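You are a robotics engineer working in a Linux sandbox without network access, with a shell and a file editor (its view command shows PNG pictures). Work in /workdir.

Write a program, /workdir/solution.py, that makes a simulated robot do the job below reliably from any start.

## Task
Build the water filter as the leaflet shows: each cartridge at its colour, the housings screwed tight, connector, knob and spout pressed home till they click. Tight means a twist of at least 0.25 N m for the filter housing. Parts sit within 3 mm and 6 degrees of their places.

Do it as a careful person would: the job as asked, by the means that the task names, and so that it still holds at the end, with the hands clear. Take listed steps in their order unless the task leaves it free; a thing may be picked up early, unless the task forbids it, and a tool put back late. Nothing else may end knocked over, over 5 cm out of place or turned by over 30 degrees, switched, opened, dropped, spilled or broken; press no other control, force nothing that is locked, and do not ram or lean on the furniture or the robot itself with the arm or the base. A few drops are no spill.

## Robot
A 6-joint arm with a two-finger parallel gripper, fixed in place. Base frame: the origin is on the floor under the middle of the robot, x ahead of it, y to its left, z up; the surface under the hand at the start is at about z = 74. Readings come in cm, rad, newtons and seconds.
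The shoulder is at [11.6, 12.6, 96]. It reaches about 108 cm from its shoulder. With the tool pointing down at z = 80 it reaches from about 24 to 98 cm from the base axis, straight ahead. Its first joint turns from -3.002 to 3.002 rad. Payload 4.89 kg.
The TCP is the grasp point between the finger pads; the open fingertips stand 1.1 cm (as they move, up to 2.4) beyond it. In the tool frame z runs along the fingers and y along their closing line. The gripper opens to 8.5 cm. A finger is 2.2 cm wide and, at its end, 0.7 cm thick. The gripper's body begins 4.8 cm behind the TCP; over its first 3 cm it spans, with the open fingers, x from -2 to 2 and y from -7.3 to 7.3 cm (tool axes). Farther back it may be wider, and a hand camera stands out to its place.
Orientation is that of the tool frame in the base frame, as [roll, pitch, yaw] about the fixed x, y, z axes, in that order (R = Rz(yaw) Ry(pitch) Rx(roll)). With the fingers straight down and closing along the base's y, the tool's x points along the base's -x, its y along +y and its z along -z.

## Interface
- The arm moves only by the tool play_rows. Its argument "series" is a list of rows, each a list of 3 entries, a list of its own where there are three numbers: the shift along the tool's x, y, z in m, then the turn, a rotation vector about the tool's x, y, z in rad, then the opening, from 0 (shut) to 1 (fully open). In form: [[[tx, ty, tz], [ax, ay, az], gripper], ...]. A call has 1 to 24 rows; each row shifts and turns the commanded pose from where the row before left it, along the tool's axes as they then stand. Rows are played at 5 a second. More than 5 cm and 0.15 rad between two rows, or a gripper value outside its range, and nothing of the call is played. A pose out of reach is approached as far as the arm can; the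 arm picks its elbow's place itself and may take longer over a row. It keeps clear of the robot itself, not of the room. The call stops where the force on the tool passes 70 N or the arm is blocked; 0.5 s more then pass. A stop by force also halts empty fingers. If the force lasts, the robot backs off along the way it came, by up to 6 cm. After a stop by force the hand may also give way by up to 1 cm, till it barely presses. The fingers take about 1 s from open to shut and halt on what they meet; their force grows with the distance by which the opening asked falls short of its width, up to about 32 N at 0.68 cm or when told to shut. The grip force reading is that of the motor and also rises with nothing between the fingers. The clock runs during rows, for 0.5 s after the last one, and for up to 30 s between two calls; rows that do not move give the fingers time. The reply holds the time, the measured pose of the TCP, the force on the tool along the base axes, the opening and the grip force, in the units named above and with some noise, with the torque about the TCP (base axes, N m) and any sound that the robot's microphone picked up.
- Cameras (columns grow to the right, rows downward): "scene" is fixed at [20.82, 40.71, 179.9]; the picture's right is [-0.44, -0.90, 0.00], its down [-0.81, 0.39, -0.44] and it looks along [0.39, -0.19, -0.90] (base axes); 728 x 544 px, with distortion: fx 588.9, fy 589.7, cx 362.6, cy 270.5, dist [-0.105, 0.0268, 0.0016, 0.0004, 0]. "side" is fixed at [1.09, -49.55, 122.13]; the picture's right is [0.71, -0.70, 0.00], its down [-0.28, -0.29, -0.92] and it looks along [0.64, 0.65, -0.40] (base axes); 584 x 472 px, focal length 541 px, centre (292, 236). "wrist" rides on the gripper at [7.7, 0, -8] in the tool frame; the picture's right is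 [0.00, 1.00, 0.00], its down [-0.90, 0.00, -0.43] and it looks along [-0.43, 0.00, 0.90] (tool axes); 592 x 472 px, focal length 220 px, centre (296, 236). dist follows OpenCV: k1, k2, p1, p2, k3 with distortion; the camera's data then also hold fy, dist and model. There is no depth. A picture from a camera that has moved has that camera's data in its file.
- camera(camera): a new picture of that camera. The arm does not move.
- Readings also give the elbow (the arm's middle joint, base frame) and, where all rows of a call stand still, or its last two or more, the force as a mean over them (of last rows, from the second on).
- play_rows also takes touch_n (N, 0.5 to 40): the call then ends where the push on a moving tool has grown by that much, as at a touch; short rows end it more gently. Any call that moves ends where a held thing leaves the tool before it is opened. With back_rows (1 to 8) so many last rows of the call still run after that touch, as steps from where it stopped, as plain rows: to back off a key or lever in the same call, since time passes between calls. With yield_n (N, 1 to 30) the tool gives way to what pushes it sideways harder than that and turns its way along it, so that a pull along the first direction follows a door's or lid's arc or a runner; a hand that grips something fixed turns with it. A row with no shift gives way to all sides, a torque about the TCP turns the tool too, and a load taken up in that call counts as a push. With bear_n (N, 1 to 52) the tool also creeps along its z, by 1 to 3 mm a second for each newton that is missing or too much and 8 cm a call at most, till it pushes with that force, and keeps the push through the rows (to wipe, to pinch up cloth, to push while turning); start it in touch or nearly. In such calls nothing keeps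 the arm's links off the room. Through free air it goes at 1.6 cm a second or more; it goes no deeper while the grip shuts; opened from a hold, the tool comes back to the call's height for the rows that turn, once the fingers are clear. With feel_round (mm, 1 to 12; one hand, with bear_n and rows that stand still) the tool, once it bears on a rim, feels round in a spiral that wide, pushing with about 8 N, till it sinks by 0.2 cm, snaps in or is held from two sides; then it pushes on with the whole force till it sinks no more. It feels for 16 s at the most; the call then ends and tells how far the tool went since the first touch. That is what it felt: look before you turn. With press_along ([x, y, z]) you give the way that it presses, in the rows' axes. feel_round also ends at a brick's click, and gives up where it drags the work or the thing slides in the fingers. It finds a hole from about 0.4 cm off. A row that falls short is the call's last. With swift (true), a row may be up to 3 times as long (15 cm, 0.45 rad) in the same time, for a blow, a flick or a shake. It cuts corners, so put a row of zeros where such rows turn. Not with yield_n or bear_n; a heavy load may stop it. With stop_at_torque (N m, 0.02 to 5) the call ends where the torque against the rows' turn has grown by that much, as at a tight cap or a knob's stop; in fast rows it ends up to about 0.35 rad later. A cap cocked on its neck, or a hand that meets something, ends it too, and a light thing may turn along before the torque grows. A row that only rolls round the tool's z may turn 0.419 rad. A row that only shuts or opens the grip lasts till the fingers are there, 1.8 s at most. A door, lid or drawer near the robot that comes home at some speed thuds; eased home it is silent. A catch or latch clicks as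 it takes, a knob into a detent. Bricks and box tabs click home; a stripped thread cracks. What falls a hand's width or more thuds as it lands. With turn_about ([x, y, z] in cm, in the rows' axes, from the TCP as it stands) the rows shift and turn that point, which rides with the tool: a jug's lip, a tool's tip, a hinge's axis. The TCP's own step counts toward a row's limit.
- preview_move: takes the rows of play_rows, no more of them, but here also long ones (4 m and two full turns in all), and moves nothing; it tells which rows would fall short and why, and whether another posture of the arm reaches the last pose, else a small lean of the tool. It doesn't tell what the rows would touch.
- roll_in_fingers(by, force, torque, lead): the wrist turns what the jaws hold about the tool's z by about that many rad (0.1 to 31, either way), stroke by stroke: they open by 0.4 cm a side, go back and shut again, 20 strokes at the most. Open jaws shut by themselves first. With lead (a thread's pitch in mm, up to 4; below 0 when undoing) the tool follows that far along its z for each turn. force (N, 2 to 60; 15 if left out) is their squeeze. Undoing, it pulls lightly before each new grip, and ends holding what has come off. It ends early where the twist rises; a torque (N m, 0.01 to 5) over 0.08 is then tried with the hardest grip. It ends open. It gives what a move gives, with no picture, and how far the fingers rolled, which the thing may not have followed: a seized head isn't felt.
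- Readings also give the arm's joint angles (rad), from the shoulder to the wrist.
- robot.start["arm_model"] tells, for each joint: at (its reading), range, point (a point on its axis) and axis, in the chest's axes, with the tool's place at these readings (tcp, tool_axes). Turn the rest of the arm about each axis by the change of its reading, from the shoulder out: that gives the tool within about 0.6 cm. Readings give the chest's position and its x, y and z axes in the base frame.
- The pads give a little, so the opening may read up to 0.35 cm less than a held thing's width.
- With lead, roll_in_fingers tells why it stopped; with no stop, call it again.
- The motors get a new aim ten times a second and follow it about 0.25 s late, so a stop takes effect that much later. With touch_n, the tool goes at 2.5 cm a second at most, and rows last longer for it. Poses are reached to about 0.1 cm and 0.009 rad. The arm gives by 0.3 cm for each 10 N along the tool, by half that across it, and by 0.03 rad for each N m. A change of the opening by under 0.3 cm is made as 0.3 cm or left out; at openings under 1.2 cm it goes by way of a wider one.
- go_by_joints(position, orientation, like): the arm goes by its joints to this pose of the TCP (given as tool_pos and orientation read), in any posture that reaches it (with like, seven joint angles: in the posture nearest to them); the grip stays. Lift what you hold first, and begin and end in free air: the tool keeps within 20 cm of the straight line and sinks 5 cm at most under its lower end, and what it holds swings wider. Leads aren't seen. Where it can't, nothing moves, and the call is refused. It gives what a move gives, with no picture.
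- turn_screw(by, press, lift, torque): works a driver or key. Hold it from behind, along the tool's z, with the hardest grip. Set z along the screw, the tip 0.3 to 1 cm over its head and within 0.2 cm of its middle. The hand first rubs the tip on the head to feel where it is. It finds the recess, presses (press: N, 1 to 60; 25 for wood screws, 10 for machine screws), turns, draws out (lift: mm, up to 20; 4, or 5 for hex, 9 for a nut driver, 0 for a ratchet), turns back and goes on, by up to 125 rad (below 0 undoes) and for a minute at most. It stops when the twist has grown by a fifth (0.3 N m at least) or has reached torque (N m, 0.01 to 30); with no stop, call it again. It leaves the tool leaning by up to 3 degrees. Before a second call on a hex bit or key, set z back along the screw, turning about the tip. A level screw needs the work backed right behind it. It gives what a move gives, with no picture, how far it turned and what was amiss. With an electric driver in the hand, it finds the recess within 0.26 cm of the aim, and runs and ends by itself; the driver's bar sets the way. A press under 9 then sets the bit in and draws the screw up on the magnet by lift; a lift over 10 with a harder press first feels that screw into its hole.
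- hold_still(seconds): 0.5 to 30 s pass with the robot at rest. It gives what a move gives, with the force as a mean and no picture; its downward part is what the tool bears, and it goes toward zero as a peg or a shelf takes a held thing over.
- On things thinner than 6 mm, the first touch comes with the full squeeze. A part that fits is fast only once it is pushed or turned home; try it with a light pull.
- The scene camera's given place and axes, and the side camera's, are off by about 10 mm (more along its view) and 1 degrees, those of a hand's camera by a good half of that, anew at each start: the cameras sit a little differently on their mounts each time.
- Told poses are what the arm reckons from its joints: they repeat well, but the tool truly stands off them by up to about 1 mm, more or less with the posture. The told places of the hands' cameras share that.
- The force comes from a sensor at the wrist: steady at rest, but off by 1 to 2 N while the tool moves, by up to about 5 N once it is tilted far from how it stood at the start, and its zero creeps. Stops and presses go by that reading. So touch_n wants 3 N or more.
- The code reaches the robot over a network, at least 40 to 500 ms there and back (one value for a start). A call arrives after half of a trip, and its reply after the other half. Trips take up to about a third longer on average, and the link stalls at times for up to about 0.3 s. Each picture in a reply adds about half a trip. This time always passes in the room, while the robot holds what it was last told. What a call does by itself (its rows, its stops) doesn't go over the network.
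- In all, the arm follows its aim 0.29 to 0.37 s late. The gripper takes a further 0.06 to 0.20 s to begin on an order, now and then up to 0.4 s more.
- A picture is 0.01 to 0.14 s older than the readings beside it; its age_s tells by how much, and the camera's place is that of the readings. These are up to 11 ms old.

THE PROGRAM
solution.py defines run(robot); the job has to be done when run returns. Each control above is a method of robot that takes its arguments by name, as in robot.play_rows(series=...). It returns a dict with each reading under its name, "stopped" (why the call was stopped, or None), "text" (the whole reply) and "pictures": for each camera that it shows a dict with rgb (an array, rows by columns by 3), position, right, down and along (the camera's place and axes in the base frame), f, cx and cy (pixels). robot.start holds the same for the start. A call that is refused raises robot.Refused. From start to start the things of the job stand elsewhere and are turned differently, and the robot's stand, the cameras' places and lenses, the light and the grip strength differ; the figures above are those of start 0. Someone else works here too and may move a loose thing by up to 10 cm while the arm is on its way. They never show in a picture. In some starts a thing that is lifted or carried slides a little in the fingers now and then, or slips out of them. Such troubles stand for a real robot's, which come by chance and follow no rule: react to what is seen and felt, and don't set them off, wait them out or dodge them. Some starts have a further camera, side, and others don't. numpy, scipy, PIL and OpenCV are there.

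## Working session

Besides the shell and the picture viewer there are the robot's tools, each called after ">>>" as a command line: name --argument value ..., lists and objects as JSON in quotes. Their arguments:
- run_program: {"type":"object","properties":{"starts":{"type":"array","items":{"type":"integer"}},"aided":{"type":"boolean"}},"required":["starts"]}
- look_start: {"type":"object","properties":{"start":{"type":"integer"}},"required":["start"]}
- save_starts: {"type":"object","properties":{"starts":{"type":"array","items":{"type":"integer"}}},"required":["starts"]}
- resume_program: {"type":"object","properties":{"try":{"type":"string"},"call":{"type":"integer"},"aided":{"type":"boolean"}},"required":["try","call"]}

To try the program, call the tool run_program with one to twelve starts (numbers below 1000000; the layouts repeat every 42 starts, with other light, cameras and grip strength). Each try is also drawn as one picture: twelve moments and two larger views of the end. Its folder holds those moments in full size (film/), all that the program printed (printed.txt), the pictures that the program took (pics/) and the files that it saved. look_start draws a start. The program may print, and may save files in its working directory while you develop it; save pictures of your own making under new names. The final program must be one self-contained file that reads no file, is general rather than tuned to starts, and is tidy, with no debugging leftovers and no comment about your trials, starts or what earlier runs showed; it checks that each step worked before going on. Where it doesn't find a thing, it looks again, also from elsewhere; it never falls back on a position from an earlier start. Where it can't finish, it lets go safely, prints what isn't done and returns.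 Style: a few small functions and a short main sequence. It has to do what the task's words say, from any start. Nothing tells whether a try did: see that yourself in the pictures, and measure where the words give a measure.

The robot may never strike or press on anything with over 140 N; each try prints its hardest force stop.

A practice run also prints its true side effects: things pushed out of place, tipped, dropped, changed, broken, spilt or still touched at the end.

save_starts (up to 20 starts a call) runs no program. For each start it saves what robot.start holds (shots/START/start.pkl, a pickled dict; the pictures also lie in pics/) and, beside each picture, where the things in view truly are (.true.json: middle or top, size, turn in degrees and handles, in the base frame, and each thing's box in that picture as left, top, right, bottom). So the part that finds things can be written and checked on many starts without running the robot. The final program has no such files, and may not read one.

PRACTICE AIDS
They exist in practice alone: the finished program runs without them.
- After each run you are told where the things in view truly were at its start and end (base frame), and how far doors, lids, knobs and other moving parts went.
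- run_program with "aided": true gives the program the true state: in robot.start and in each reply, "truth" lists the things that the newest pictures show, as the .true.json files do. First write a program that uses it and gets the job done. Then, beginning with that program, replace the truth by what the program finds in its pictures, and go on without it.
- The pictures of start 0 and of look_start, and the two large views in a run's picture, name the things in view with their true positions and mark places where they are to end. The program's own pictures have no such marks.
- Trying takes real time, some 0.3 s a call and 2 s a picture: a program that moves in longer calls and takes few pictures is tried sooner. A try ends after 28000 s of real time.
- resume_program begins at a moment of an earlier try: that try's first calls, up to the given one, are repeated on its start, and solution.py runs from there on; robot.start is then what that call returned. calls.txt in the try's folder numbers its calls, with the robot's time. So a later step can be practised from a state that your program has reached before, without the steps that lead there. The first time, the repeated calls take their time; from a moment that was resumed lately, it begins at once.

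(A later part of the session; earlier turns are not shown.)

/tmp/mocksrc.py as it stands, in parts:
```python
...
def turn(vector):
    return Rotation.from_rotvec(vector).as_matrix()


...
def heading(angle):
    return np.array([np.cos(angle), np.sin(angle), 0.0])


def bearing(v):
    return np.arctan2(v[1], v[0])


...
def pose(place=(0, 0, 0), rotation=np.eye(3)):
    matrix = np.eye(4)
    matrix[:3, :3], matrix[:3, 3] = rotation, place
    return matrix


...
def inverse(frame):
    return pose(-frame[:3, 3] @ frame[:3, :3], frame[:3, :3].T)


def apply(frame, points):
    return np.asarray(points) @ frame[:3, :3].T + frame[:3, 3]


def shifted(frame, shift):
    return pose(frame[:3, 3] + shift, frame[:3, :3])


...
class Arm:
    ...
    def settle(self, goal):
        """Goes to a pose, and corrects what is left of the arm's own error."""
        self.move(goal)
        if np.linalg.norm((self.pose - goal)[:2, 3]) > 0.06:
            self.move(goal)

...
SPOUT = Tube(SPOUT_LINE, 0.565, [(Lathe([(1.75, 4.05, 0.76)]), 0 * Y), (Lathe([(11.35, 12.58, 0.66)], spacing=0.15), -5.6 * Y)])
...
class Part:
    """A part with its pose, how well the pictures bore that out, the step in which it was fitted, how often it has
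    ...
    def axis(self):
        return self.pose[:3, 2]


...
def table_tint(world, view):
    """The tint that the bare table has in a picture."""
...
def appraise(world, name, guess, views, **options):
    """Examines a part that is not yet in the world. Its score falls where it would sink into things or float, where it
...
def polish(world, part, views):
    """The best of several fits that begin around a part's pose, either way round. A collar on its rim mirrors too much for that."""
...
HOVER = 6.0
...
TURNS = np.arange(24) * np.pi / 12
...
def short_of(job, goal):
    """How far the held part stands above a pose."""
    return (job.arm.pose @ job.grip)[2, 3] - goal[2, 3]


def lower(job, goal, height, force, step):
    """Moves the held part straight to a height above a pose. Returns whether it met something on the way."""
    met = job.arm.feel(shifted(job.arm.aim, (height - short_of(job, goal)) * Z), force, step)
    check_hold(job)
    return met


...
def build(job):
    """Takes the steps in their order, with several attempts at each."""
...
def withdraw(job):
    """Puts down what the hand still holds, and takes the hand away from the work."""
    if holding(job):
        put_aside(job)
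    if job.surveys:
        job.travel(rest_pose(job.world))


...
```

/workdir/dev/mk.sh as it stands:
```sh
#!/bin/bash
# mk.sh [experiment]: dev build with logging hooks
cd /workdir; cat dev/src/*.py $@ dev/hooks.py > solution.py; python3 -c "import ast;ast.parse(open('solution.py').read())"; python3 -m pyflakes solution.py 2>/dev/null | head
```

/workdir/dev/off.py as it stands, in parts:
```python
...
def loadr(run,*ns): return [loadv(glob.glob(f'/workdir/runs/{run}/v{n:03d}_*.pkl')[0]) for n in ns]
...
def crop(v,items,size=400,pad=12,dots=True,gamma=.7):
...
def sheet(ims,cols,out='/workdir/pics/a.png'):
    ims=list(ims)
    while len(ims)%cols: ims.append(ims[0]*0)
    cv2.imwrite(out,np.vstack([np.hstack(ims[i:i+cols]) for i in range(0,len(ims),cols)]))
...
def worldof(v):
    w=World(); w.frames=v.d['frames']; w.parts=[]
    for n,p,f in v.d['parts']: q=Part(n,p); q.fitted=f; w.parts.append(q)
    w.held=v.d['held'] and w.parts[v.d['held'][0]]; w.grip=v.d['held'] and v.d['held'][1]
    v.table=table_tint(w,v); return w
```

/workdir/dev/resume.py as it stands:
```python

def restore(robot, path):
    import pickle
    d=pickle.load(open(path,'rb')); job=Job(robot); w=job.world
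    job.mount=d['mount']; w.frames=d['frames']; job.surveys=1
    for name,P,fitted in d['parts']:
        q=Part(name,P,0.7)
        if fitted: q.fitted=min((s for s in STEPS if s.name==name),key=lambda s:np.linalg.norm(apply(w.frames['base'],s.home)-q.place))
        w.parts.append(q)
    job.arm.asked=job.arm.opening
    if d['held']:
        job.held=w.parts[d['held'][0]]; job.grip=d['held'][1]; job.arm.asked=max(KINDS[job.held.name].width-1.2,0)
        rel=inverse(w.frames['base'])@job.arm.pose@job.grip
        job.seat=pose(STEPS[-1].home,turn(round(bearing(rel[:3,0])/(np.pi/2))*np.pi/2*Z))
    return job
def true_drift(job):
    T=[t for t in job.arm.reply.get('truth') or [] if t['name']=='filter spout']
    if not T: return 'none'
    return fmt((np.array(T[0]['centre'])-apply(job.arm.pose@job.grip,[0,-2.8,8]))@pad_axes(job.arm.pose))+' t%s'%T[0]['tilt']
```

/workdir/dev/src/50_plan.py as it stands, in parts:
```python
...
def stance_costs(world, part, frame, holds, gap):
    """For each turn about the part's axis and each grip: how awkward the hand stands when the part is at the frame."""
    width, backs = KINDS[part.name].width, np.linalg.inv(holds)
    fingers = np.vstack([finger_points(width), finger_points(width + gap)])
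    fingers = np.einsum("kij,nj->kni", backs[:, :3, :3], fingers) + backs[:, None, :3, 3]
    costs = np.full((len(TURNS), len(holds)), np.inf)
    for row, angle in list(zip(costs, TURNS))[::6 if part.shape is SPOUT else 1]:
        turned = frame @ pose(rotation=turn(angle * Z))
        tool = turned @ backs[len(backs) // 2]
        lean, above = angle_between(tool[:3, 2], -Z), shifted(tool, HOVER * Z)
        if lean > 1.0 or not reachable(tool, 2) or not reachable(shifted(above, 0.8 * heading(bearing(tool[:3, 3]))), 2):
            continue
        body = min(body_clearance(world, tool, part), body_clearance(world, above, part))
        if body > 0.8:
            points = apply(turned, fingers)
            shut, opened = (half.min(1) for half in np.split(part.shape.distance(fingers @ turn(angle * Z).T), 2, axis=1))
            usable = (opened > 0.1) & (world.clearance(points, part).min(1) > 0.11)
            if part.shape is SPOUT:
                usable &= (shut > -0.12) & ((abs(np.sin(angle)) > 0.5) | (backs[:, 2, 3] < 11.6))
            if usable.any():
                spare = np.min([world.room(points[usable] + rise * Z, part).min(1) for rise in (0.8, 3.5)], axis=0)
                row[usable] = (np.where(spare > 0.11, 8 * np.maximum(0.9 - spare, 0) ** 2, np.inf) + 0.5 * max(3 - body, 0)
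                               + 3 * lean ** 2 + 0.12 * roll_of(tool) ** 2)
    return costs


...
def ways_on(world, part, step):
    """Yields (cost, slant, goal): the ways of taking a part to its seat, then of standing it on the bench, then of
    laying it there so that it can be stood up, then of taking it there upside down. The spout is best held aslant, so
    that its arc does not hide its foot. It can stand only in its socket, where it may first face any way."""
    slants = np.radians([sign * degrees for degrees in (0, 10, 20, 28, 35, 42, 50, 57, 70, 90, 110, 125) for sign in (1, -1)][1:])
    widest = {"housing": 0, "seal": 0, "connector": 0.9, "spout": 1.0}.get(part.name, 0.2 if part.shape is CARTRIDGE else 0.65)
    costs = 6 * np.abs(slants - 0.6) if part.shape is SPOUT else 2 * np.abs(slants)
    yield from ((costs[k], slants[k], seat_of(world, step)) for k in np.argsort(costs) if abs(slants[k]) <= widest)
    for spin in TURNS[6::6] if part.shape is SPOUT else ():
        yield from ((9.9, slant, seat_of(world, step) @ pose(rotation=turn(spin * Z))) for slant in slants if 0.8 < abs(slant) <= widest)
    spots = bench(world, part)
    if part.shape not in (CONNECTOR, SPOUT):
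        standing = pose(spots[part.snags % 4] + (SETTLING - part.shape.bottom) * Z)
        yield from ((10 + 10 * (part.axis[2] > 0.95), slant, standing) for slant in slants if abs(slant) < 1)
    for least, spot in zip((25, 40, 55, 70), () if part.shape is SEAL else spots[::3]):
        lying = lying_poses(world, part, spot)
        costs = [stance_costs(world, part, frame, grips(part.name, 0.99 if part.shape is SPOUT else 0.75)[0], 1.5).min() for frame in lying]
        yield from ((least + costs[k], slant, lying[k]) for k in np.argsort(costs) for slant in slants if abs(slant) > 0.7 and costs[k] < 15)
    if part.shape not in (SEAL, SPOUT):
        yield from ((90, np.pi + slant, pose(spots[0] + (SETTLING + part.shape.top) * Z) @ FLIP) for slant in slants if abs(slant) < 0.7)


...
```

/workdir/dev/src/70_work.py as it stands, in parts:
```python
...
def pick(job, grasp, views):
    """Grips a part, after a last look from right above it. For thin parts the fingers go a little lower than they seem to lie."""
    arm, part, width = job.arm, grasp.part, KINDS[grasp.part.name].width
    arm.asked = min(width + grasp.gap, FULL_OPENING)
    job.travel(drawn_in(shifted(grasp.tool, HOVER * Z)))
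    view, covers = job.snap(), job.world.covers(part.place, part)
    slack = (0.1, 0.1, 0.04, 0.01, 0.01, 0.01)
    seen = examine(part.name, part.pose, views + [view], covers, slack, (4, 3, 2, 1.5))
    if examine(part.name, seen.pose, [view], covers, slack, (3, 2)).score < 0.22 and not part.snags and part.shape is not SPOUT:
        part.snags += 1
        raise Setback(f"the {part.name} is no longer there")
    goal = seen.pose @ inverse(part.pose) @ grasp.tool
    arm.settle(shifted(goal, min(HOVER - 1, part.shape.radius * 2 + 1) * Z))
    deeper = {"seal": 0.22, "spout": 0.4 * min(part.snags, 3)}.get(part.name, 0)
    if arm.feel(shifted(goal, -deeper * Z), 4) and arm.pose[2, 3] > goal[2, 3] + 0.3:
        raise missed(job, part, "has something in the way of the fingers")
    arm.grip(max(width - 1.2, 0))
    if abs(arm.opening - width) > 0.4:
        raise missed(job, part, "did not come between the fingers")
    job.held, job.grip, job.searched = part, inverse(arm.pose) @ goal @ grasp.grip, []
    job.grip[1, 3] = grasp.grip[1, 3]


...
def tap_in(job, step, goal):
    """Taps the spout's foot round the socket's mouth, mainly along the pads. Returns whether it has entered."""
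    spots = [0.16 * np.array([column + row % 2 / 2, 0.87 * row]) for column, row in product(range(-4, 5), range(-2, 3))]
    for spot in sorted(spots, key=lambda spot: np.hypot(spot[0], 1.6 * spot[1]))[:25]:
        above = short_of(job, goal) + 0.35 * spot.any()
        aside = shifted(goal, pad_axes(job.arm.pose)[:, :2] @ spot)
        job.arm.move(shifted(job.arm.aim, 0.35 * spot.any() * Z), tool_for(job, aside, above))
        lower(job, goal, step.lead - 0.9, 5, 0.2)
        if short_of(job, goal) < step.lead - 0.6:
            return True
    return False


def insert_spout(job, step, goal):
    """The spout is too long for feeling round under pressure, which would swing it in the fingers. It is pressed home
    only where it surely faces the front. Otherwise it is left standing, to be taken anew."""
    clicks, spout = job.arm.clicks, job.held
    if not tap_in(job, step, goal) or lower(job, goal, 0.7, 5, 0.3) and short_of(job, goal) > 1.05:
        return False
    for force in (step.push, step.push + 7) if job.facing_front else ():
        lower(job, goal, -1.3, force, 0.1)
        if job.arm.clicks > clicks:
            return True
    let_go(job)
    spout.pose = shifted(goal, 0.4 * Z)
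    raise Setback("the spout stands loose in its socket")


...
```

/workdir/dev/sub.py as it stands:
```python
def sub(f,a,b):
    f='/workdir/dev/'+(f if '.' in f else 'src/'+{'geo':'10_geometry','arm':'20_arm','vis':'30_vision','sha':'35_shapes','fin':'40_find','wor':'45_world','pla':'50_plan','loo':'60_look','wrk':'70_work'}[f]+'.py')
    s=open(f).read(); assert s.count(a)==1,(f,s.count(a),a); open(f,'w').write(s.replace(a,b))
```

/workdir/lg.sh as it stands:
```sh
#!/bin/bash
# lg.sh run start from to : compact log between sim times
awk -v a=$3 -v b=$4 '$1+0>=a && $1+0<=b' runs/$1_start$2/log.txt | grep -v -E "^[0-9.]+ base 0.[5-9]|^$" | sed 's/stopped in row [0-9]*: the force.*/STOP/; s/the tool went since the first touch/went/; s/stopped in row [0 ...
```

>>> resume_program --try "024_start235" --call 583 --aided true

```text
start 235: the program ran to its end; ended at 1334 s after 46 calls; force stops 0; side effects: filter spout is still touched; picture: runs/025_start235/film.png
truly, at the start (base frame, cm): filter base middle [60.4, 19.8, 76.6], turned -93.0 degrees; housing seal middle [53.0, 58.5, 75.9], turned -90.0 degrees; sediment cartridge middle [71.5, 53.4, 79.2], turned -96.0 degrees; end cap middle [57.4, 68.7, 74.6], turned 25.0 degrees; housing seal middle [53.0, 51.5, 75.9], turned -90.0 degrees; carbon cartridge middle [72.1, 45.7, 79.2], turned 108.0 degrees; end cap middle [61.0, 51.5, 75.6], turned -90.0 degrees; housing seal middle [53.0, 44.5, 75.9], turned -90.0 degrees; mineral cartridge middle [79.9, 67.7, 75.9], turned -87.0 degrees; end cap middle [48.8, 68.4, 74.6], turned 11.0 degrees; spout collar middle [45.2, 10.1, 74.6], turned 87.0 degrees; filter housing middle [69.0, -6.7, 79.9], turned -90.0 degrees; filter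 housing middle [69.6, -13.7, 77.7], turned 159.0 degrees; filter housing middle [81.0, -23.6, 76.8], turned -56.0 degrees; hose connector middle [47.8, -5.1, 75.1], turned -116.0 degrees; filter spout middle [56.3, -22.5, 82.9], turned -90.0 degrees
truly, at the end (base frame, cm): filter base middle [60.4, 19.8, 76.6], turned -93.0 degrees; housing seal middle [60.2, 14.1, 77.0], turned -139.0 degrees; sediment cartridge middle [60.9, 31.0, 81.0], turned -111.0 degrees; end cap middle [60.1, 14.1, 85.0], turned -8.0 degrees; housing seal middle [60.5, 22.6, 77.0], turned -123.0 degrees; carbon cartridge middle [60.6, 22.5, 81.0], turned 91.0 degrees; end cap middle [61.0, 31.0, 85.0], turned -92.0 degrees; housing seal middle [60.9, 31.0, 77.0], turned -107.0 degrees; mineral cartridge middle [60.1, 14.0, 81.0], turned -55.0 degrees; end cap middle [60.6, 22.6, 85.0], turned -22.0 degrees; spout collar middle [61.5, 7.8, 77.4], turned 130.0 degrees; filter housing middle [60.9, 31.0, 82.1], turned -69.0 degrees; filter housing middle [60.5, 22.5, 82.1], turned 6.0 degrees; filter housing middle [60.1, 14.0, 82.1], turned -124.0 degrees; hose connector middle [61.2, 36.4, 78.8], turned 107.0 degrees; filter spout middle [61.4, 5.6, 87.0], turned -5.0 degrees
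pointing [ 0.83390137 -0.          0.55191349] [-0.11 0.01 -0.15] t2
3 0.05 [-0.10 0.08 -0.07] t2 -> [-0.03 0.01 -0.10] t2 True short 2.20 [0.50 0.04 -1.60] 4.7s
3 0.05 [-0.11 0.01 -0.12] t2 -> [-0.12 0.02 -0.11] t2 True short 2.19 [-0.09 -0.38 -1.51] 2.9s
3 0.05 [-0.12 0.03 -0.13] t2 -> [-0.09 0.04 -0.10] t2 True short 2.20 [0.31 -0.27 -1.30] 3.0s
3 0.05 [-0.07 0.09 -0.15] t2 -> [-0.08 0.08 -0.13] t2 True short 2.19 [-0.11 0.42 -1.39] 2.8s
3 0.05 [-0.07 0.04 -0.13] t2 -> [-0.09 0.05 -0.07] t2 True short 2.22 [0.20 0.12 -0.80] 2.8s
3 0.1 [-0.06 0.07 -0.16] t2 -> [-0.07 0.09 -0.07] t2 True short 2.23 [0.30 0.13 -1.60] 1.9s
3 0.1 [-0.10 0.00 -0.15] t2 -> [-0.13 0.08 -0.09] t2 True short 2.21 [0.40 0.04 -1.90] 2.0s
3 0.1 [-0.14 0.04 -0.07] t2 -> [-0.03 0.05 -0.09] t2 True short 2.20 [0.29 0.43 -1.39] 2.0s
3 0.1 [-0.11 0.01 -0.16] t2 -> [-0.09 0.03 -0.08] t2 True short 2.22 [0.21 -0.18 -1.10] 2.0s
3 0.1 [-0.16 0.12 -0.11] t2 -> [-0.14 0.02 -0.10] t3 True short 2.20 [-0.10 0.11 -1.10] 2.0s
5 0.1 [-0.11 0.09 -0.09] t2 -> [-0.11 0.10 -0.07] t2 True short 2.22 [0.30 0.03 -1.40] 2.2s
5 0.1 [-0.15 0.08 -0.14] t3 -> [-0.13 0.09 -0.07] t3 True short 2.23 [0.01 -0.38 -1.51] 2.2s
5 0.1 [-0.14 0.05 -0.10] t2 -> [-0.16 0.04 -0.10] t2 True short 2.20 [-0.30 -0.09 -1.50] 2.2s
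5 0.1 [-0.07 0.02 -0.10] t3 -> [-0.15 0.15 -0.10] t3 True short 2.21 [0.21 -0.37 -1.51] 2.2s
5 0.1 [-0.11 0.08 -0.12] t3 -> [-0.08 0.07 -0.10] t3 True short 2.20 [0.00 -0.07 -1.90] 2.1s
5 0.2 [-0.18 0.12 -0.14] t2 -> [-0.19 0.11 -0.07] t2 True short 2.22 [0.30 0.13 -1.60] 1.8s
5 0.2 [-0.17 0.13 -0.18] t2 -> [-0.13 0.06 -0.08] t3 True short 2.22 [0.52 -0.57 -1.21] 1.7s
5 0.2 [-0.11 0.05 -0.16] t3 -> [-0.18 0.06 -0.08] t2 True short 2.21 [0.50 -0.07 -1.30] 1.5s
5 0.2 [-0.17 0.03 -0.15] t3 -> [-0.16 0.03 -0.09] t3 True short 2.20 [0.30 0.13 -1.70] 1.7s
5 0.2 [-0.18 0.12 -0.11] t3 -> [-0.17 0.11 -0.10] t3 True short 2.21 [0.21 -0.17 -1.40] 1.8s
end 1334 cpu 5
```

```bash
cd /workdir/dev; cp -r src old/src_run024; python3 - <<'EOF'
from sub import sub
sub('pla', """usable &= (shut > -0.12) & ((abs(np.sin(angle)) > 0.5) | (backs[:, 2, 3] < 11.6))""",
 """under_arc = abs(np.sin(angle)) < 0.5
                usable &= (shut > -0.12) & (not under_arc or (backs[:, 2, 3] < 11.6) & (part.axis[2] < 0.7))""")
sub('pla', "for spin in TURNS[6::6] if part.shape is SPOUT else ():", "for spin in (np.pi / 2, -np.pi / 2) if part.shape is SPOUT else ():")
sub('pla', "where it may first face any way.", "where it may first face sideways.")
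sub('wrk', "    arm.settle(shifted(goal, min(HOVER - 1, part.shape.radius * 2 + 1) * Z))\n",
 "    arm.settle(shifted(goal, (HOVER - 1 if part.shape is SPOUT else min(HOVER - 1, part.shape.radius * 2 + 1)) * Z))\n")
sub('wrk', "lower(job, goal, step.lead - 0.9, 5, 0.2)", "lower(job, goal, step.lead - 0.9, 4, 0.1)")
sub('wrk', "short_of(job, goal) > 1.05", "short_of(job, goal) > 0.8")
EOF
cat > x7.py <<'EOF'

def run(robot):
    job=restore(robot,STATE); build(job); withdraw(job)
EOF
echo "STATE='/workdir/runs/024_start235/v146_line_up.pkl'" > x8.py; cd ..; dev/mk.sh dev/resume.py dev/x7.py dev/x8.py
```

```text
(no output)
```

>>> resume_program --try "024_start235" --call 583 --aided true

```text
start 235: the program ran to its end; ended at 1541 s after 154 calls; force stops 0; side effects: none; picture: runs/026_start235/film.png
truly, at the start (base frame, cm): filter base middle [60.4, 19.8, 76.6], turned -93.0 degrees; housing seal middle [53.0, 58.5, 75.9], turned -90.0 degrees; sediment cartridge middle [71.5, 53.4, 79.2], turned -96.0 degrees; end cap middle [57.4, 68.7, 74.6], turned 25.0 degrees; housing seal middle [53.0, 51.5, 75.9], turned -90.0 degrees; carbon cartridge middle [72.1, 45.7, 79.2], turned 108.0 degrees; end cap middle [61.0, 51.5, 75.6], turned -90.0 degrees; housing seal middle [53.0, 44.5, 75.9], turned -90.0 degrees; mineral cartridge middle [79.9, 67.7, 75.9], turned -87.0 degrees; end cap middle [48.8, 68.4, 74.6], turned 11.0 degrees; spout collar middle [45.2, 10.1, 74.6], turned 87.0 degrees; filter housing middle [69.0, -6.7, 79.9], turned -90.0 degrees; filter housing middle [69.6, -13.7, 77.7], turned 159.0 degrees; filter housing middle [81.0, -23.6, 76.8], turned -56.0 degrees; hose connector middle [47.8, -5.1, 75.1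], turned -116.0 degrees; filter spout middle [56.3, -22.5, 82.9], turned -90.0 degrees
truly, at the end (base frame, cm): filter base middle [60.4, 19.8, 76.6], turned -93.0 degrees; housing seal middle [60.2, 14.1, 77.0], turned -139.0 degrees; sediment cartridge middle [60.9, 31.0, 81.0], turned -111.0 degrees; end cap middle [60.1, 14.0, 85.0], turned -8.0 degrees; housing seal middle [60.5, 22.6, 77.0], turned -123.0 degrees; carbon cartridge middle [60.6, 22.5, 81.0], turned 91.0 degrees; end cap middle [60.9, 31.0, 85.0], turned -92.0 degrees; housing seal middle [60.9, 31.0, 77.0], turned -107.0 degrees; mineral cartridge middle [60.1, 14.0, 81.0], turned -55.0 degrees; end cap middle [60.6, 22.6, 85.0], turned -22.0 degrees; spout collar middle [61.5, 7.8, 77.4], turned 130.0 degrees; filter housing middle [60.9, 31.0, 82.1], turned -69.0 degrees; filter housing middle [60.5, 22.5, 82.1], turned 6.0 degrees; filter housing middle [60.1, 14.0, 82.1], turned -124.0 degrees; hose connector middle [61.2, 36.4, 78.8], turned 107.0 degrees; filter spout middle [58.7, 7.9, 84.8], turned -93.0 degrees
1271  the spout stands loose in its socket
end 1540 cpu 21
```

```bash
cd /workdir; ./lg.sh 026 235 0 99999 150 | head -80
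```

```text
1246.10 #1 inhand 0.55 0.55 [-0.02 -0.05 0.08] deg 0.55 err[-0.01 0.09 -0.13] t1/1
1250.40 #2 inhand 0.58 0.57 [0.00 -0.01 -0.05] deg 0.17 err[0.01 0.07 -0.12] t0/2
    1257.60 tap_in touch=4 at [12.03 -0.56 16.42] F [2.50 1.10 -2.00] Tz -0.09 w 1.15 STOP
    1261.50 tap_in touch=4 at [11.98 -0.65 16.41] F [2.60 1.00 -1.70] Tz -0.08 w 1.15 STOP
1266.60 tapped in short 1.42 [0.23 0.11 -1.42]
1271.40 SETBACK insert_spout the spout stands loose in its socket
1271.40 recover
1279.90 #4 inspect spout True 0.56 [12.89 2.01 2.59] moved [0.37 -0.93 -0.56] err[0.39 0.71 -0.28] t3/3
1279.90 grasp 3 s cost 2.83 slant -28.00 lean 26.23 gap 1.50 seats True roll -1.98
1294.90 picked w 1.15 f 37.80 [-0.02 0.00 -0.05]
1301.70 #6 inhand 0.37 0.49 [-0.36 0.04 -0.06] deg 1.74 err[0.03 -0.37 -0.13] t2/5
1306.80 #7 inhand 0.57 0.57 [-0.01 0.01 0.02] deg 0.08 err[0.03 -0.35 -0.13] t1/3
    1316.00 tap_in touch=4 at [11.96 1.29 17.90] F [1.40 0.60 -1.10] Tz -0.01 w 1.15 STOP
    1319.70 tap_in touch=4 at [11.99 1.18 17.90] F [1.40 0.80 -1.90] Tz -0.02 w 1.15 STOP
    1323.50 tap_in touch=4 at [11.99 1.40 17.88] F [1.30 0.50 -1.50] Tz 0.01 w 1.15 STOP
    1327.10 tap_in touch=4 at [12.04 1.27 17.90] F [1.00 0.70 -1.50] Tz -0.01 w 1.15 STOP
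    1331.00 tap_in touch=4 at [11.92 1.22 17.90] F [1.40 0.60 -1.70] Tz -0.01 w 1.15 STOP
    1334.70 tap_in touch=4 at [12.07 1.36 17.90] F [1.00 0.90 -1.80] Tz -0.04 w 1.15 STOP
    1338.60 tap_in touch=4 at [11.84 1.36 17.92] F [1.30 0.30 -1.60] Tz 0.01 w 1.15 STOP
    1342.40 tap_in touch=4 at [11.96 1.04 17.90] F [1.50 0.90 -1.80] Tz -0.01 w 1.15 STOP
    1346.00 tap_in touch=4 at [11.92 1.63 17.93] F [1.20 0.20 -1.80] Tz 0.02 w 1.15 STOP
    1349.70 tap_in touch=4 at [12.15 1.19 17.91] F [1.20 0.60 -1.70] Tz 0.00 w 1.15 STOP
    1353.40 tap_in touch=4 at [11.84 1.01 17.89] F [1.40 0.50 -1.70] Tz 0.00 w 1.15 STOP
    1357.00 tap_in touch=4 at [12.07 1.52 17.91] F [1.00 0.70 -1.90] Tz -0.01 w 1.15 STOP
    1360.80 tap_in touch=4 at [11.87 1.55 17.91] F [1.20 0.60 -1.40] Tz 0.00 w 1.15 STOP
    1364.70 tap_in touch=4 at [12.21 1.30 17.91] F [1.50 0.90 -1.70] Tz -0.03 w 1.15 STOP
    1368.50 tap_in touch=4 at [11.73 1.30 17.91] F [1.60 0.20 -1.40] Tz 0.02 w 1.15 STOP
    1372.50 tap_in touch=4 at [12.09 0.89 17.73] F [-0.30 1.20 -0.70] Tz 0.01 w 1.15 STOP
    1376.00 tap_in touch=4 at [11.89 0.91 17.88] F [1.00 0.90 -1.70] Tz -0.04 w 1.15 STOP
    1379.70 tap_in touch=4 at [12.07 1.73 17.92] F [1.40 0.70 -1.50] Tz -0.02 w 1.15 STOP
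    1383.40 tap_in touch=4 at [11.77 1.72 17.92] F [1.40 0.50 -2.00] Tz -0.02 w 1.15 STOP
    1387.30 tap_in touch=4 at [12.20 1.16 17.89] F [1.40 0.70 -1.80] Tz -0.01 w 1.15 STOP
    1391.10 tap_in touch=4 at [11.76 1.18 17.92] F [1.50 0.50 -1.90] Tz 0.01 w 1.15 STOP
    1394.80 tap_in touch=4 at [12.24 1.48 17.92] F [1.00 0.70 -1.60] Tz -0.02 w 1.15 STOP
    1398.30 tap_in touch=4 at [11.62 1.43 17.92] F [1.10 0.90 -1.50] Tz -0.03 w 1.15 STOP
    1402.30 tap_in touch=4 at [12.03 0.82 17.75] F [1.00 0.80 -2.40] Tz -0.02 w 1.15 STOP
    1405.80 tap_in touch=4 at [11.92 1.82 17.92] F [1.40 0.80 -1.30] Tz -0.02 w 1.15 STOP
1405.80 NOT TAPPED IN short 2.12 [0.52 0.06 -2.12]
1405.80 NOT INSERTED short 2.12
1409.40 #8 inhand 0.53 0.58 [0.02 -0.04 -0.06] deg 0.31 err[0.05 -0.31 -0.10] t0/2
1413.90 #9 inhand 0.54 0.53 [-0.06 -0.01 0.01] deg 0.26 err[0.01 -0.25 -0.14] t0/2
    1421.00 tap_in touch=4 at [11.99 1.31 17.92] F [1.40 0.90 -1.30] Tz -0.03 w 1.15 STOP
    1424.60 tap_in touch=4 at [11.88 1.15 17.92] F [1.10 0.60 -1.70] Tz -0.02 w 1.15 STOP
    1428.10 tap_in touch=4 at [12.03 1.43 17.94] F [1.40 0.90 -1.50] Tz -0.03 w 1.15 STOP
    1431.90 tap_in touch=4 at [12.10 1.31 17.91] F [1.30 0.80 -1.30] Tz -0.02 w 1.15 STOP
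    1435.70 tap_in touch=4 at [11.77 1.14 17.94] F [1.50 0.30 -1.40] Tz 0.01 w 1.15 STOP
    1439.30 tap_in touch=4 at [12.10 1.39 17.92] F [1.30 0.70 -1.30] Tz -0.02 w 1.15 STOP
    1443.20 tap_in touch=4 at [11.87 1.41 17.92] F [1.50 0.70 -1.50] Tz -0.02 w 1.15 STOP
    1447.10 tap_in touch=4 at [11.94 0.97 17.78] F [1.00 0.50 -2.20] Tz -0.02 w 1.15 STOP
    1450.50 tap_in touch=4 at [11.92 1.61 17.94] F [0.80 0.70 -1.30] Tz -0.04 w 1.15 STOP
    1454.10 tap_in touch=4 at [12.08 1.09 17.92] F [1.20 1.00 -1.40] Tz -0.04 w 1.15 STOP
    1457.70 tap_in touch=4 at [11.82 0.99 17.92] F [0.90 0.60 -1.50] Tz -0.02 w 1.15 STOP
    1461.60 tap_in touch=4 at [12.07 1.56 17.93] F [1.00 0.60 -1.40] Tz -0.02 w 1.15 STOP
    1465.40 tap_in touch=4 at [11.83 1.50 17.93] F [1.10 0.70 -1.10] Tz -0.02 w 1.15 STOP
    1469.20 tap_in touch=4 at [12.22 1.32 17.93] F [1.60 0.60 -1.50] Tz -0.01 w 1.15 STOP
    1473.00 tap_in touch=4 at [11.74 1.36 17.95] F [0.80 0.70 -1.40] Tz -0.03 w 1.15 STOP
    1477.00 tap_in touch=4 at [12.06 0.88 17.73] F [1.00 0.90 -2.80] Tz -0.04 w 1.15 STOP
    1480.60 tap_in touch=4 at [11.90 0.90 17.72] F [1.10 0.00 -2.00] Tz -0.03 w 1.15 STOP
    1484.10 tap_in touch=4 at [12.03 1.70 17.92] F [0.90 1.30 -1.40] Tz -0.06 w 1.15 STOP
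    1487.80 tap_in touch=4 at [11.79 1.70 17.93] F [1.20 0.60 -1.70] Tz -0.01 w 1.15 STOP
    1491.60 tap_in touch=4 at [12.19 1.15 17.91] F [1.10 1.30 -1.70] Tz -0.05 w 1.15 STOP
    1495.60 tap_in touch=4 at [11.74 1.08 17.94] F [1.60 0.60 -1.70] Tz -0.02 w 1.15 STOP
    1499.40 tap_in touch=4 at [12.19 1.44 17.93] F [1.30 1.10 -1.50] Tz -0.04 w 1.15 STOP
    1503.20 tap_in touch=4 at [11.67 1.47 17.92] F [0.80 0.90 -1.10] Tz -0.04 w 1.15 STOP
    1507.30 tap_in touch=4 at [12.01 0.87 17.71] F [1.00 0.90 -2.70] Tz -0.05 w 1.15 STOP
    1510.40 tap_in touch=4 at [11.93 1.71 17.91] F [0.90 0.70 -2.00] Tz -0.03 w 1.15 STOP
1510.40 NOT TAPPED IN short 2.16 [0.41 -0.05 -2.16]
1510.40 NOT INSERTED short 2.16
1514.10 #10 inhand 0.61 0.54 [-0.21 0.06 -0.01] deg 0.79 err[0.10 -0.13 -0.05] t1/1
1518.70 #11 inhand 0.64 0.64 [-0.05 0.03 0.00] deg 0.24 err[0.06 -0.08 -0.03] t1/1
1528.60 tapped in short 1.32 [-0.04 -0.01 -1.32]
    1534.00 insert_spout touch=19 at [11.96 1.21 15.79] F [-3.20 -0.60 -0.90] Tz -0.03 w 1.15 heard: snap STOP
1534.00 inserted short 0.16
1538.20 DONE spout err[-0.01 -0.00 -0.16] t0/0 
1538.20 withdraw
```

```bash
cd /workdir; cat dev/off.py; for f in runs/02[46]_start*/log.txt; do awk -v f=$f '/stands loose/{n=9} n>0 && /inspect spout|inhand|picked/{print substr(f,6,12), $0; n-=2.5}' $f; done | cut -c1-140; sed -n '/^def fit/,/^$/p' dev/src/30_vision.py
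```

```text
import sys,glob,pickle,os
sys.path.insert(0,'/workdir')
for f in sorted(glob.glob('/workdir/dev/src/*.py')): exec(open(f).read())
np.set_printoptions(suppress=True,precision=3,linewidth=170)
def loadv(f):
    d=pickle.load(open(f,'rb')); p=dict(d['pic']); p['rgb']=cv2.imdecode(p['rgb'],1)
    v=View(p,d['tool'],d['mount'] if 'new' in d else inverse(d['tool'])@camera_pose(p)@d['mount'],d['opening']); v.truth=d.get('truth'); v.off=d.get('off'); v.name=f; v.d=d; return v
def loadr(run,*ns): return [loadv(glob.glob(f'/workdir/runs/{run}/v{n:03d}_*.pkl')[0]) for n in ns]
def tru(v,name,near=None):
    L=[t for t in v.truth if name in t['name']]
    if near is not None: L.sort(key=lambda t:np.linalg.norm(np.array(t['centre'])-near))
    return L
def onz(v,px,z):
    d=v.pose[:3,:3]@np.r_[(np.array(px)-v.centre)/v.focal,1]; return v.eye+d*(z-v.eye[2])/d[2]
def tri(vs,pxs):
    A=np.zeros((3,3));b=np.zeros(3)
    for v,px in zip(vs,pxs):
        d=unit(v.pose[:3,:3]@np.r_[(np.array(px)-v.centre)/v.focal,1]); M=np.eye(3)-np.outer(d,d); A+=M; b+=M@v.eye
    return np.linalg.solve(A,b)
def crop(v,items,size=400,pad=12,dots=True,gamma=.7):
    P=[apply(f,s.outline(apply(inverse(f),v.eye))[0]) for s,f in items]; P=np.vstack(P); px=v.project(P)
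    c=(px.max(0)+px.min(0))/2; h=(px.max(0)-px.min(0)).max()/2+pad; k=size/(2*h)
    M=np.array([[k,0,size/2-k*c[0]],[0,k,size/2-k*c[1]]])
    im=cv2.warpAffine((255*(v.rgb/255.)**gamma).astype('u1'),M,(size,size),flags=cv2.INTER_CUBIC)[:,:,::-1].copy()
    if dots:
        for p,ok in zip(px,v.shows(P)):
            if ok: cv2.circle(im,tuple(np.round((M@np.r_[p,1])*16).astype(int).tolist()),14,(0,255,255),-1,cv2.LINE_AA,4)
    return im
def sheet(ims,cols,out='/workdir/pics/a.png'):
    ims=list(ims)
    while len(ims)%cols: ims.append(ims[0]*0)
    cv2.imwrite(out,np.vstack([np.hstack(ims[i:i+cols]) for i in range(0,len(ims),cols)]))
def dimfit(make,p0,sd,cases,slack,reaches=(4,3,2,2,1.5,1.5,1.2)):
    """cases: list of [frame, views]; alternates pose and dimensions jointly by finite differences"""
    p=np.array(p0,float); sd=np.array(sd,float); f0=[c[0].copy() for c in cases]; tot=np.zeros(len(p)+6*len(cases))
    S=np.diag(1/np.square(np.r_[sd,np.concatenate([c[2] if len(c)>2 else slack for c in cases])]))
    from scipy.spatial import cKDTree
    for reach in reaches:
        sh=make(p); shs=[make(p+0.01*e) for e in np.eye(len(p))]; O=[];W=[];J=[]
        for ci,c in enumerate(cases):
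            f=c[0]
            for v in c[1]:
                eye=apply(inverse(f),v.eye); P,T,Ou,pol=sh.outline(eye); seen=v.shows(apply(f,P))
                if seen.sum()<5: continue
                o,w,sl=edge_equations(sh,f,v,reach); P=P[seen]; mv=sl[:,:3]@f[:3,:3]
                j=np.zeros((len(o),len(tot))); j[:,len(p)+6*ci:len(p)+6*ci+6]=sl[:,:6]
                for k,s2 in enumerate(shs):
                    P2,T2=s2.outline(eye)[:2]; d,ix=cKDTree(np.c_[P2,T2]).query(np.c_[P,T[seen]]); D=P2[ix]-P; D-=T2[ix]*(D*T2[ix]).sum(1)[:,None]
                    j[:,k]=np.where(np.linalg.norm(D,axis=1)<0.025,(D*mv).sum(1)/0.01,0)
                O.append(o);W.append(w);J.append(j)
        O,W,J=map(np.concatenate,(O,W,J)); ch=np.zeros(len(tot))
        for sc in np.array([1,.5,.3,.3])*reach:
            t=.5*W/(1+((O-J@ch)/sc)**2)**2; H=J.T@(J*t[:,None])+S; ch=np.linalg.solve(H,J.T@(t*O)-S@tot)
        tot+=ch; p=p+ch[:len(p)]
        for ci,c in enumerate(cases):
            d=ch[len(p)+6*ci:][:6]; c[0]=pose(c[0][:3,3]+d[:3],turn(d[3:])@c[0][:3,:3])
    print('dims',p,'sd',np.sqrt(np.diag(np.linalg.inv(H)))[:len(p)],'match',round(np.mean(W*(abs(O-J@ch)<.9)),2))
    return p
def loadrun(d,pat='*'): return [loadv(f) for f in sorted(glob.glob(f'{d}/v*_{pat}.pkl'))]
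def rundir(s): return sorted(glob.glob(f'/workdir/runs/*_start{s}'))[-1]
def truths(V):
    T={}
    for v in V:
        for t in v.truth or []: T[(t['name'],tuple(t['centre']))]=t
    return list(T.values())
def basepose(T):
    b=[t for t in T if 'base' in t['name']][0]; return pose([*b['centre'][:2],TABLE],turn(np.radians(b['yaw'])*Z))
def mosaic(V,F,x0,x1,y0,y1,k,z=0.5):
    xs,ys=np.meshgrid(np.arange(x0,x1,1/k),np.arange(y1,y0,-1/k)); P=apply(F,np.stack([xs,ys,0*xs+z],-1))
    best=np.full(xs.shape,1e9); out=np.zeros((*xs.shape,3),'u1')
    for v in V:
        px=v.project(P); d=np.linalg.norm(P-v.eye,axis=-1)+1e9*~(v.shows(P)&(px[...,1]<400)); m=d<best; best[m]=d[m]
        out[m]=(255*sample(v.image,px)**1.5).clip(0,255).astype('u1')[m]
    return out[:,:,::-1].copy()
def survey(s):
    V=loadrun(rundir(s)); T=truths(V); B=basepose(T)
    B=fit(Wire(*NECK_RIMS,*SMALL_RIMS),B,V[:4],[1,1,.15,.003,.003,.05],(3,2,1.5,1.5))[0]
    return V,T,B
def rel(B,f):
    r=inverse(B)@f; return np.r_[r[:3,3],np.degrees(bearing(r[:3,0]))].round(2)
def draw(v,items,gamma=.8):
    im=(255*(v.rgb/255.)**gamma).astype('u1')[:,:,::-1].copy()
    for s,f in items:
        P=apply(f,s.outline(apply(inverse(f),v.eye))[0])
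        for p in v.project(P)[v.shows(P)]: cv2.circle(im,tuple(np.round(p*16).astype(int).tolist()),12,(0,0,255),-1,cv2.LINE_AA,4)
    return im
_S={}
def survey(s):
    if s in _S: return _S[s]
    V=loadrun(rundir(s)); T=truths(V); B=basepose(T)
    B,m,mount=fit(Wire(*NECK_RIMS,*SMALL_RIMS),B,V,[1,1,.15,.003,.003,.05],(5,4,4,3,3,2,1.5,1.5),V[0].d['mount'])
    return V,T,B
NAME={'filter housing':'housing','housing seal':'seal','hose connector':'connector','spout collar':'collar','filter spout':'spout'}
def kindof(t):
    n=t['name']; return NAME.get(n,'cap' if 'cap' in n else n)
def furnish(V,B):
    w=World(); w.frames['base']=B; yaws=np.arange(-.4,.41,.025)
    for n,lo,hi in (('seal board',(-45,-15),(-20,25)),('spout board',(20,-15),(45,25)),('leaflet',(-20,6),(20,30)),('basket',(45,-15),(72,25)),('wall',(-80,0),(-46,1))):
        w.frames[n]=find_wire(FURNISHINGS[n][0],V,Plan(B,lo,hi,.4),yaws)[0]
    return w
def scene(s):
    V,T,B=survey(s); f=f'/tmp/w{s}.pkl'
    if os.path.exists(f): w=World(); w.frames=pickle.load(open(f,'rb'))
    else: w=furnish(V,B); pickle.dump(w.frames,open(f,'wb'))
    for v in V: v.table=table_tint(w,v)
    o=B[:3,3]-basepose(T)[:3,3]
    G=[(kindof(t),np.array(t['centre'])+o,t['tilt']) for t in T if 'base' not in t['name']]+[('knob',apply(w.frames['spout board'],[-5,-1,1.9]),0)]
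    return V,G,w
def worldof(v):
    w=World(); w.frames=v.d['frames']; w.parts=[]
    for n,p,f in v.d['parts']: q=Part(n,p); q.fitted=f; w.parts.append(q)
    w.held=v.d['held'] and w.parts[v.d['held'][0]]; w.grip=v.d['held'] and v.d['held'][1]
    v.table=table_tint(w,v); return w
024_start224 1174.10 #158 inspect spout True 0.54 [11.87 1.72 2.70] moved [0.13 0.11 -0.45] err[-0.52 -0.00 -0.05] t3/3
024_start224 1184.90 picked w 1.15 f 29.40 [0.06 0.00 -0.04]
024_start224 1189.00 #160 inhand 0.17 0.31 [0.03 -0.06 -0.10] deg 0.29 err[-0.00 -0.14 -0.05] t0/0
024_start224 1193.70 #161 inhand 0.33 0.30 [0.19 -0.07 -0.04] deg 0.95 err[0.05 -0.18 -0.01] t1/0
024_start225 1239.20 #139 inspect spout True 0.79 [11.90 1.61 2.91] moved [-0.00 0.08 -0.24] err[0.01 -0.04 -0.16] t3/3
024_start225 1253.70 picked w 1.16 f 32.50 [-0.19 0.00 -0.34]
024_start225 1258.40 #141 inhand 0.53 0.54 [-0.06 0.04 0.05] deg 0.20 err[-0.02 0.01 -0.09] t0/0
024_start225 1263.90 #142 inhand 0.55 0.55 [-0.04 -0.00 0.01] deg 0.09 err[-0.04 -0.03 -0.13] t0/0
024_start226 1490.20 #178 inspect spout True 0.75 [11.95 1.54 2.93] moved [-0.05 0.03 -0.22] err[0.03 0.00 -0.11] t3/3
024_start226 1524.10 #181 inspect spout True 0.77 [12.10 1.64 2.75] moved [0.08 -0.16 -0.18] err[0.12 0.01 -0.12] t0/0
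024_start226 1557.80 #184 inspect spout True 0.32 [10.72 2.48 2.46] moved [0.97 1.29 -0.28] err[-0.11 -1.02 -0.42] t5/0
024_start226 1585.50 #186 inspect spout True 0.32 [9.42 2.67 2.74] moved [0.31 1.28 0.28] err[-0.87 -0.95 -0.21] t12/0
024_start227 1187.20 #155 inspect spout True 0.80 [12.00 1.67 2.87] moved [0.07 -0.02 -0.28] err[0.08 0.01 -0.26] t3/3
024_start227 1198.00 picked w 1.15 f 38.90 [0.01 0.00 0.03]
024_start227 1202.00 #157 inhand 0.62 0.60 [-0.03 -0.02 -0.04] deg 0.17 err[0.02 -0.04 -0.15] t0/0
024_start227 1206.30 #158 inhand 0.68 0.67 [-0.04 0.03 0.01] deg 0.18 err[-0.00 0.02 -0.13] t0/0
024_start228 1284.50 #163 inspect spout False 0.52 [11.98 1.60 3.15] moved [0.00 0.00 0.00] err[0.75 11.73 10.37] t0/91
024_start228 1318.50 #165 inspect spout True 0.65 [19.76 -12.17 0.66] moved [-0.01 -0.03 -0.17] err[0.09 0.02 -0.12] t90/91
024_start228 1331.90 picked w 1.15 f 31.70 [-0.02 0.00 -0.01]
024_start228 1338.10 #167 inhand 0.44 0.50 [-0.01 0.05 0.05] deg 0.47 err[-0.06 -0.09 -0.27] t90/91
024_start228 1396.30 #174 inspect spout True 0.43 [11.71 1.69 2.81] moved [0.07 0.28 -0.34] err[-1.34 0.03 -0.16] t3/3
024_start228 1407.10 picked w 1.15 f 31.80 [0.14 0.00 -0.06]
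024_start228 1411.50 #176 inhand 0.30 0.45 [0.06 -0.05 -0.02] deg 0.20 err[-0.05 -0.03 -0.20] t0/1
024_start228 1416.10 #177 inhand 0.50 0.46 [-0.18 -0.03 0.03] deg 0.75 err[0.01 0.01 -0.24] t1/1
024_start229 1214.60 #153 inspect spout True 0.79 [11.88 1.56 2.96] moved [-0.03 0.10 -0.19] err[-0.15 -0.02 -0.05] t3/3
024_start229 1226.50 picked w 1.15 f 32.20 [0.05 0.00 -0.07]
024_start229 1230.70 #155 inhand 0.65 0.64 [-0.06 0.00 0.03] deg 0.26 err[-0.11 -0.05 -0.02] t0/0
024_start229 1235.50 #156 inhand 0.63 0.63 [0.03 -0.02 -0.02] deg 0.15 err[-0.12 -0.01 0.01] t0/0
024_start230 1415.00 #178 inspect spout True 0.78 [11.88 1.59 2.92] moved [-0.02 0.09 -0.23] err[0.00 -0.08 -0.08] t3/3
024_start230 1426.20 picked w 1.16 f 43.90 [0.09 0.00 -0.01]
024_start230 1430.70 #180 inhand 0.53 0.52 [-0.06 0.02 0.01] deg 0.23 err[0.01 -0.06 -0.06] t0/0
024_start230 1435.50 #181 inhand 0.56 0.55 [0.02 -0.00 -0.01] deg 0.06 err[-0.05 -0.06 0.01] t0/0
024_start231 1488.90 #185 inspect spout True 0.80 [12.01 1.65 2.98] moved [0.05 -0.03 -0.17] err[0.02 -0.02 -0.15] t3/3
024_start231 1500.60 picked w 1.16 f 44.00 [0.13 0.00 -0.04]
024_start231 1505.20 #187 inhand 0.60 0.57 [-0.05 0.02 -0.00] deg 0.44 err[-0.00 0.01 -0.14] t0/0
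024_start231 1509.80 #188 inhand 0.62 0.65 [0.04 0.00 -0.02] deg 0.10 err[-0.01 -0.09 -0.12] t0/0
024_start232 1303.90 #150 inspect spout True 0.79 [11.93 1.64 2.92] moved [0.05 0.04 -0.23] err[-0.03 -0.05 -0.19] t3/3
024_start232 1315.40 picked w 1.16 f 40.90 [-0.02 0.00 0.02]
024_start232 1319.60 #152 inhand 0.52 0.51 [0.07 -0.01 -0.05] deg 0.34 err[-0.03 -0.05 -0.14] t0/0
024_start232 1324.60 #153 inhand 0.60 0.57 [-0.12 0.04 0.03] deg 0.51 err[-0.02 -0.01 -0.12] t1/1
024_start233 1170.20 #159 inspect spout True 0.74 [11.99 1.65 2.94] moved [0.05 -0.01 -0.21] err[0.01 0.02 -0.18] t3/3
024_start233 1181.00 picked w 1.16 f 37.10 [0.02 0.00 0.06]
024_start233 1185.20 #161 inhand 0.53 0.50 [0.02 0.00 -0.00] deg 0.19 err[0.03 0.00 -0.14] t0/0
024_start233 1189.90 #162 inhand 0.56 0.57 [-0.00 0.03 0.00] deg 0.12 err[-0.00 -0.00 -0.19] t0/0
024_start234 1243.20 #165 inspect spout True 0.72 [12.08 1.58 2.97] moved [-0.01 -0.10 -0.18] err[-0.03 0.03 -0.08] t3/3
024_start234 1256.40 picked w 1.18 f 36.10 [-0.03 0.00 0.04]
024_start234 1264.10 #167 inhand 0.58 0.53 [0.20 0.02 -0.06] deg 0.94 err[-0.02 -0.02 -0.04] t1/0
024_start234 1269.10 #168 inhand 0.61 0.59 [0.04 0.01 -0.01] deg 0.18 err[-0.07 0.01 -0.10] t0/0
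024_start235 1892.10 #201 inspect spout True 0.71 [11.97 1.63 2.93] moved [0.03 0.00 -0.22] err[0.01 -0.07 -0.15] t2/3
024_start235 1905.40 picked w 1.15 f 37.80 [-0.04 0.00 -0.01]
024_start235 1961.10 #210 inspect spout True 0.55 [17.98 8.71 0.83] moved [-0.21 -0.13 -0.24] err[0.01 0.09 0.66] t84/91
024_start235 1992.70 #213 inspect spout True 0.58 [18.15 8.82 0.93] moved [0.10 -0.17 0.10] err[-0.06 0.07 0.03] t91/91
026_start235 1279.90 #4 inspect spout True 0.56 [12.89 2.01 2.59] moved [0.37 -0.93 -0.56] err[0.39 0.71 -0.28] t3/3
026_start235 1294.90 picked w 1.15 f 37.80 [-0.02 0.00 -0.05]
026_start235 1301.70 #6 inhand 0.37 0.49 [-0.36 0.04 -0.06] deg 1.74 err[0.03 -0.37 -0.13] t2/5
026_start235 1306.80 #7 inhand 0.57 0.57 [-0.01 0.01 0.02] deg 0.08 err[0.03 -0.35 -0.13] t1/3
def fit(shape, frame, views, slack, reaches=(5, 4, 3, 2, 1.5, 1.5), mount=None, covers=()):
    """Moves a shape until its outline lies on the pictures' edges.
```

```bash
cd /workdir/dev; cat > m95.py <<'EOF'
from off import *
cases=[('026_start235',4),('024_start224',158),('024_start228',174),('024_start225',139),('024_start226',178),('024_start229',153),('024_start234',165),('024_start235',201),('024_start233',159)]
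for run,n in cases[int(sys.argv[1])::2]:
    V=loadr(run,n-1,n); w=worldof(V[0]); 
    for v in V: v.table=table_tint(w,v)
    sp=[q for q in w.parts if q.name=='spout'][0]; w.parts.remove(sp)
    T=[t for v in V for t in v.truth if t['name']=='filter spout'][0]
    out=[]
    for L in (pose(),pose(-0.2*Z,turn(0.055*X))):
        r=polish(w,Part('spout',sp.pose@L),V)
        out.append('%.2f %s foot %s'%(r.score,(apply(r.pose,[0,-2.8,8])-T['centre']).round(2),apply(inverse(w.frames['base']),r.place).round(2)))
    print(run,*out,sep=' | ',flush=True)
EOF
python3 m95.py 0 & python3 m95.py 1; wait
```

```text
024_start224 | 0.54 [ 0.03  0.52 -0.05] foot [11.87  1.72  2.7 ] | 0.55 [ 0.04  0.51 -0.06] foot [11.87  1.72  2.7 ]
026_start235 | 0.56 [ 0.7  -0.42 -0.28] foot [12.89  2.01  2.59] | 0.50 [ 0.71 -0.56 -0.6 ] foot [12.83  1.97  2.34]
024_start225 | 0.79 [-0.04 -0.02 -0.16] foot [11.9   1.61  2.91] | 0.79 [-0.04 -0.02 -0.16] foot [11.89  1.62  2.91]
024_start228 | 0.43 [-0.09  1.34 -0.16] foot [11.71  1.69  2.81] | 0.49 [-0.14  0.47  0.14] foot [11.95  1.7   3.16]
024_start229 | 0.79 [-0.01  0.15 -0.05] foot [11.88  1.56  2.96] | 0.79 [-0.01  0.15 -0.05] foot [11.88  1.56  2.96]
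024_start226 | 0.75 [-0.   -0.03 -0.11] foot [11.95  1.54  2.93] | 0.75 [-0.   -0.02 -0.11] foot [11.94  1.54  2.93]
024_start235 | 0.71 [-0.07 -0.   -0.15] foot [11.97  1.63  2.93] | 0.68 [-0.08  0.01 -0.15] foot [11.96  1.61  2.92]
024_start234 | 0.72 [ 0.03  0.03 -0.08] foot [12.08  1.58  2.97] | 0.74 [ 0.02 -0.02 -0.07] foot [12.2   1.54  3.01]
024_start233 | 0.74 [ 0.02 -0.01 -0.18] foot [11.99  1.65  2.94] | 0.74 [ 0.02  0.01 -0.17] foot [11.97  1.64  2.95]
```

```bash
cd /workdir/dev; cat > m96.py <<'EOF'
from off import *
cases=[('026_start235',4),('024_start224',158),('024_start228',174)]; ims=[]
for run,n in cases:
    V=loadr(run,n-1,n,n+1); w=worldof(V[0]); 
    for v in V: v.table=table_tint(w,v)
    sp=[q for q in w.parts if q.name=='spout'][0]; w.parts.remove(sp); B=w.frames['base']
    T=[t for v in V for t in v.truth if t['name']=='filter spout'][0]
    print(run,'true centre',apply(inverse(B),np.array(T['centre'])),'yaw',T['yaw']-np.degrees(bearing(B[:3,0])),'prior yaw',np.degrees(bearing((inverse(B)@sp.pose)[:3,0])))
    res=[]
    for yaw in np.arange(-.3,.31,.1):
      for d in range(8):
        G=sp.pose@pose(-0.2*Z,turn(yaw*Z)@turn(0.055*heading(d*np.pi/4)))
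        r=appraise(w,'spout',G,V[:2],slack=(.03,.03,.05,.02,.02,.03)); res.append((r.score,yaw,d,r))
    res.sort(key=lambda r:-r[0])
    for s,yaw,d,r in res[:4]: print('  %.2f yaw %.1f d %d'%(s,yaw,d),(apply(r.pose,[0,-2.8,8])-T['centre']).round(2),apply(inverse(B),r.place).round(2),(inverse(B)@r.pose)[:3,2].round(3),np.degrees(bearing((inverse(B)@r.pose)[:3,0])).round(1))
    ims+=[crop(v,[(SPOUT,res[0][3].pose)],size=380) for v in V]
sheet(ims,3)
EOF
python3 m96.py
```

```text
026_start235 true centre [15.052  1.246 10.962] yaw 83.64889582298008 prior yaw 89.99999999999999
  0.76 yaw 0.0 d 7 [-0.02 -0.03 -0.19] [11.97  1.61  2.9 ] [ 0.041 -0.012  0.999] 83.9
  0.76 yaw -0.1 d 0 [-0.02 -0.03 -0.19] [11.97  1.61  2.9 ] [ 0.041 -0.011  0.999] 83.8
  0.64 yaw -0.1 d 7 [-0.03 -0.03 -0.2 ] [11.97  1.62  2.89] [ 0.042 -0.017  0.999] 84.5
  0.59 yaw -0.2 d 0 [-0.09 -0.03 -0.12] [11.97  1.6   2.97] [ 0.043 -0.01   0.999] 82.4
024_start224 true centre [12.546 -1.385 10.64 ] yaw 10.129128578209247 prior yaw 1.7302215008754313e-14
  0.72 yaw 0.1 d 1 [-0.01 -0.05  0.09] [11.96  1.65  2.85] [ 0.024 -0.034  0.999] 9.1
  0.71 yaw 0.2 d 0 [-0.01 -0.07  0.09] [11.96  1.65  2.84] [ 0.022 -0.035  0.999] 9.7
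  0.67 yaw 0.3 d 0 [-0.   -0.11  0.09] [11.97  1.65  2.84] [ 0.019 -0.036  0.999] 11.0
  0.54 yaw 0.2 d 1 [ 0.01 -0.25  0.16] [11.97  1.63  2.92] [ 0.023 -0.033  0.999] 13.3
024_start228 true centre [12.545 -1.37  10.877] yaw 10.970499826413715 prior yaw 2.3774929017516453e-15
  0.66 yaw 0.2 d 0 [-0.03 -0.07 -0.18] [11.98  1.64  2.81] [ 0.008 -0.038  0.999] 11.8
  0.61 yaw 0.1 d 1 [-0.04 -0.06 -0.17] [11.97  1.63  2.82] [ 0.013 -0.036  0.999] 10.9
  0.58 yaw 0.3 d 7 [-0.02 -0.05 -0.05] [11.99  1.62  2.93] [-0.003 -0.035  0.999] 13.0
  0.58 yaw 0.3 d 0 [ 0.03 -0.26 -0.06] [11.98  1.63  2.93] [ 0.008 -0.038  0.999] 15.9
```

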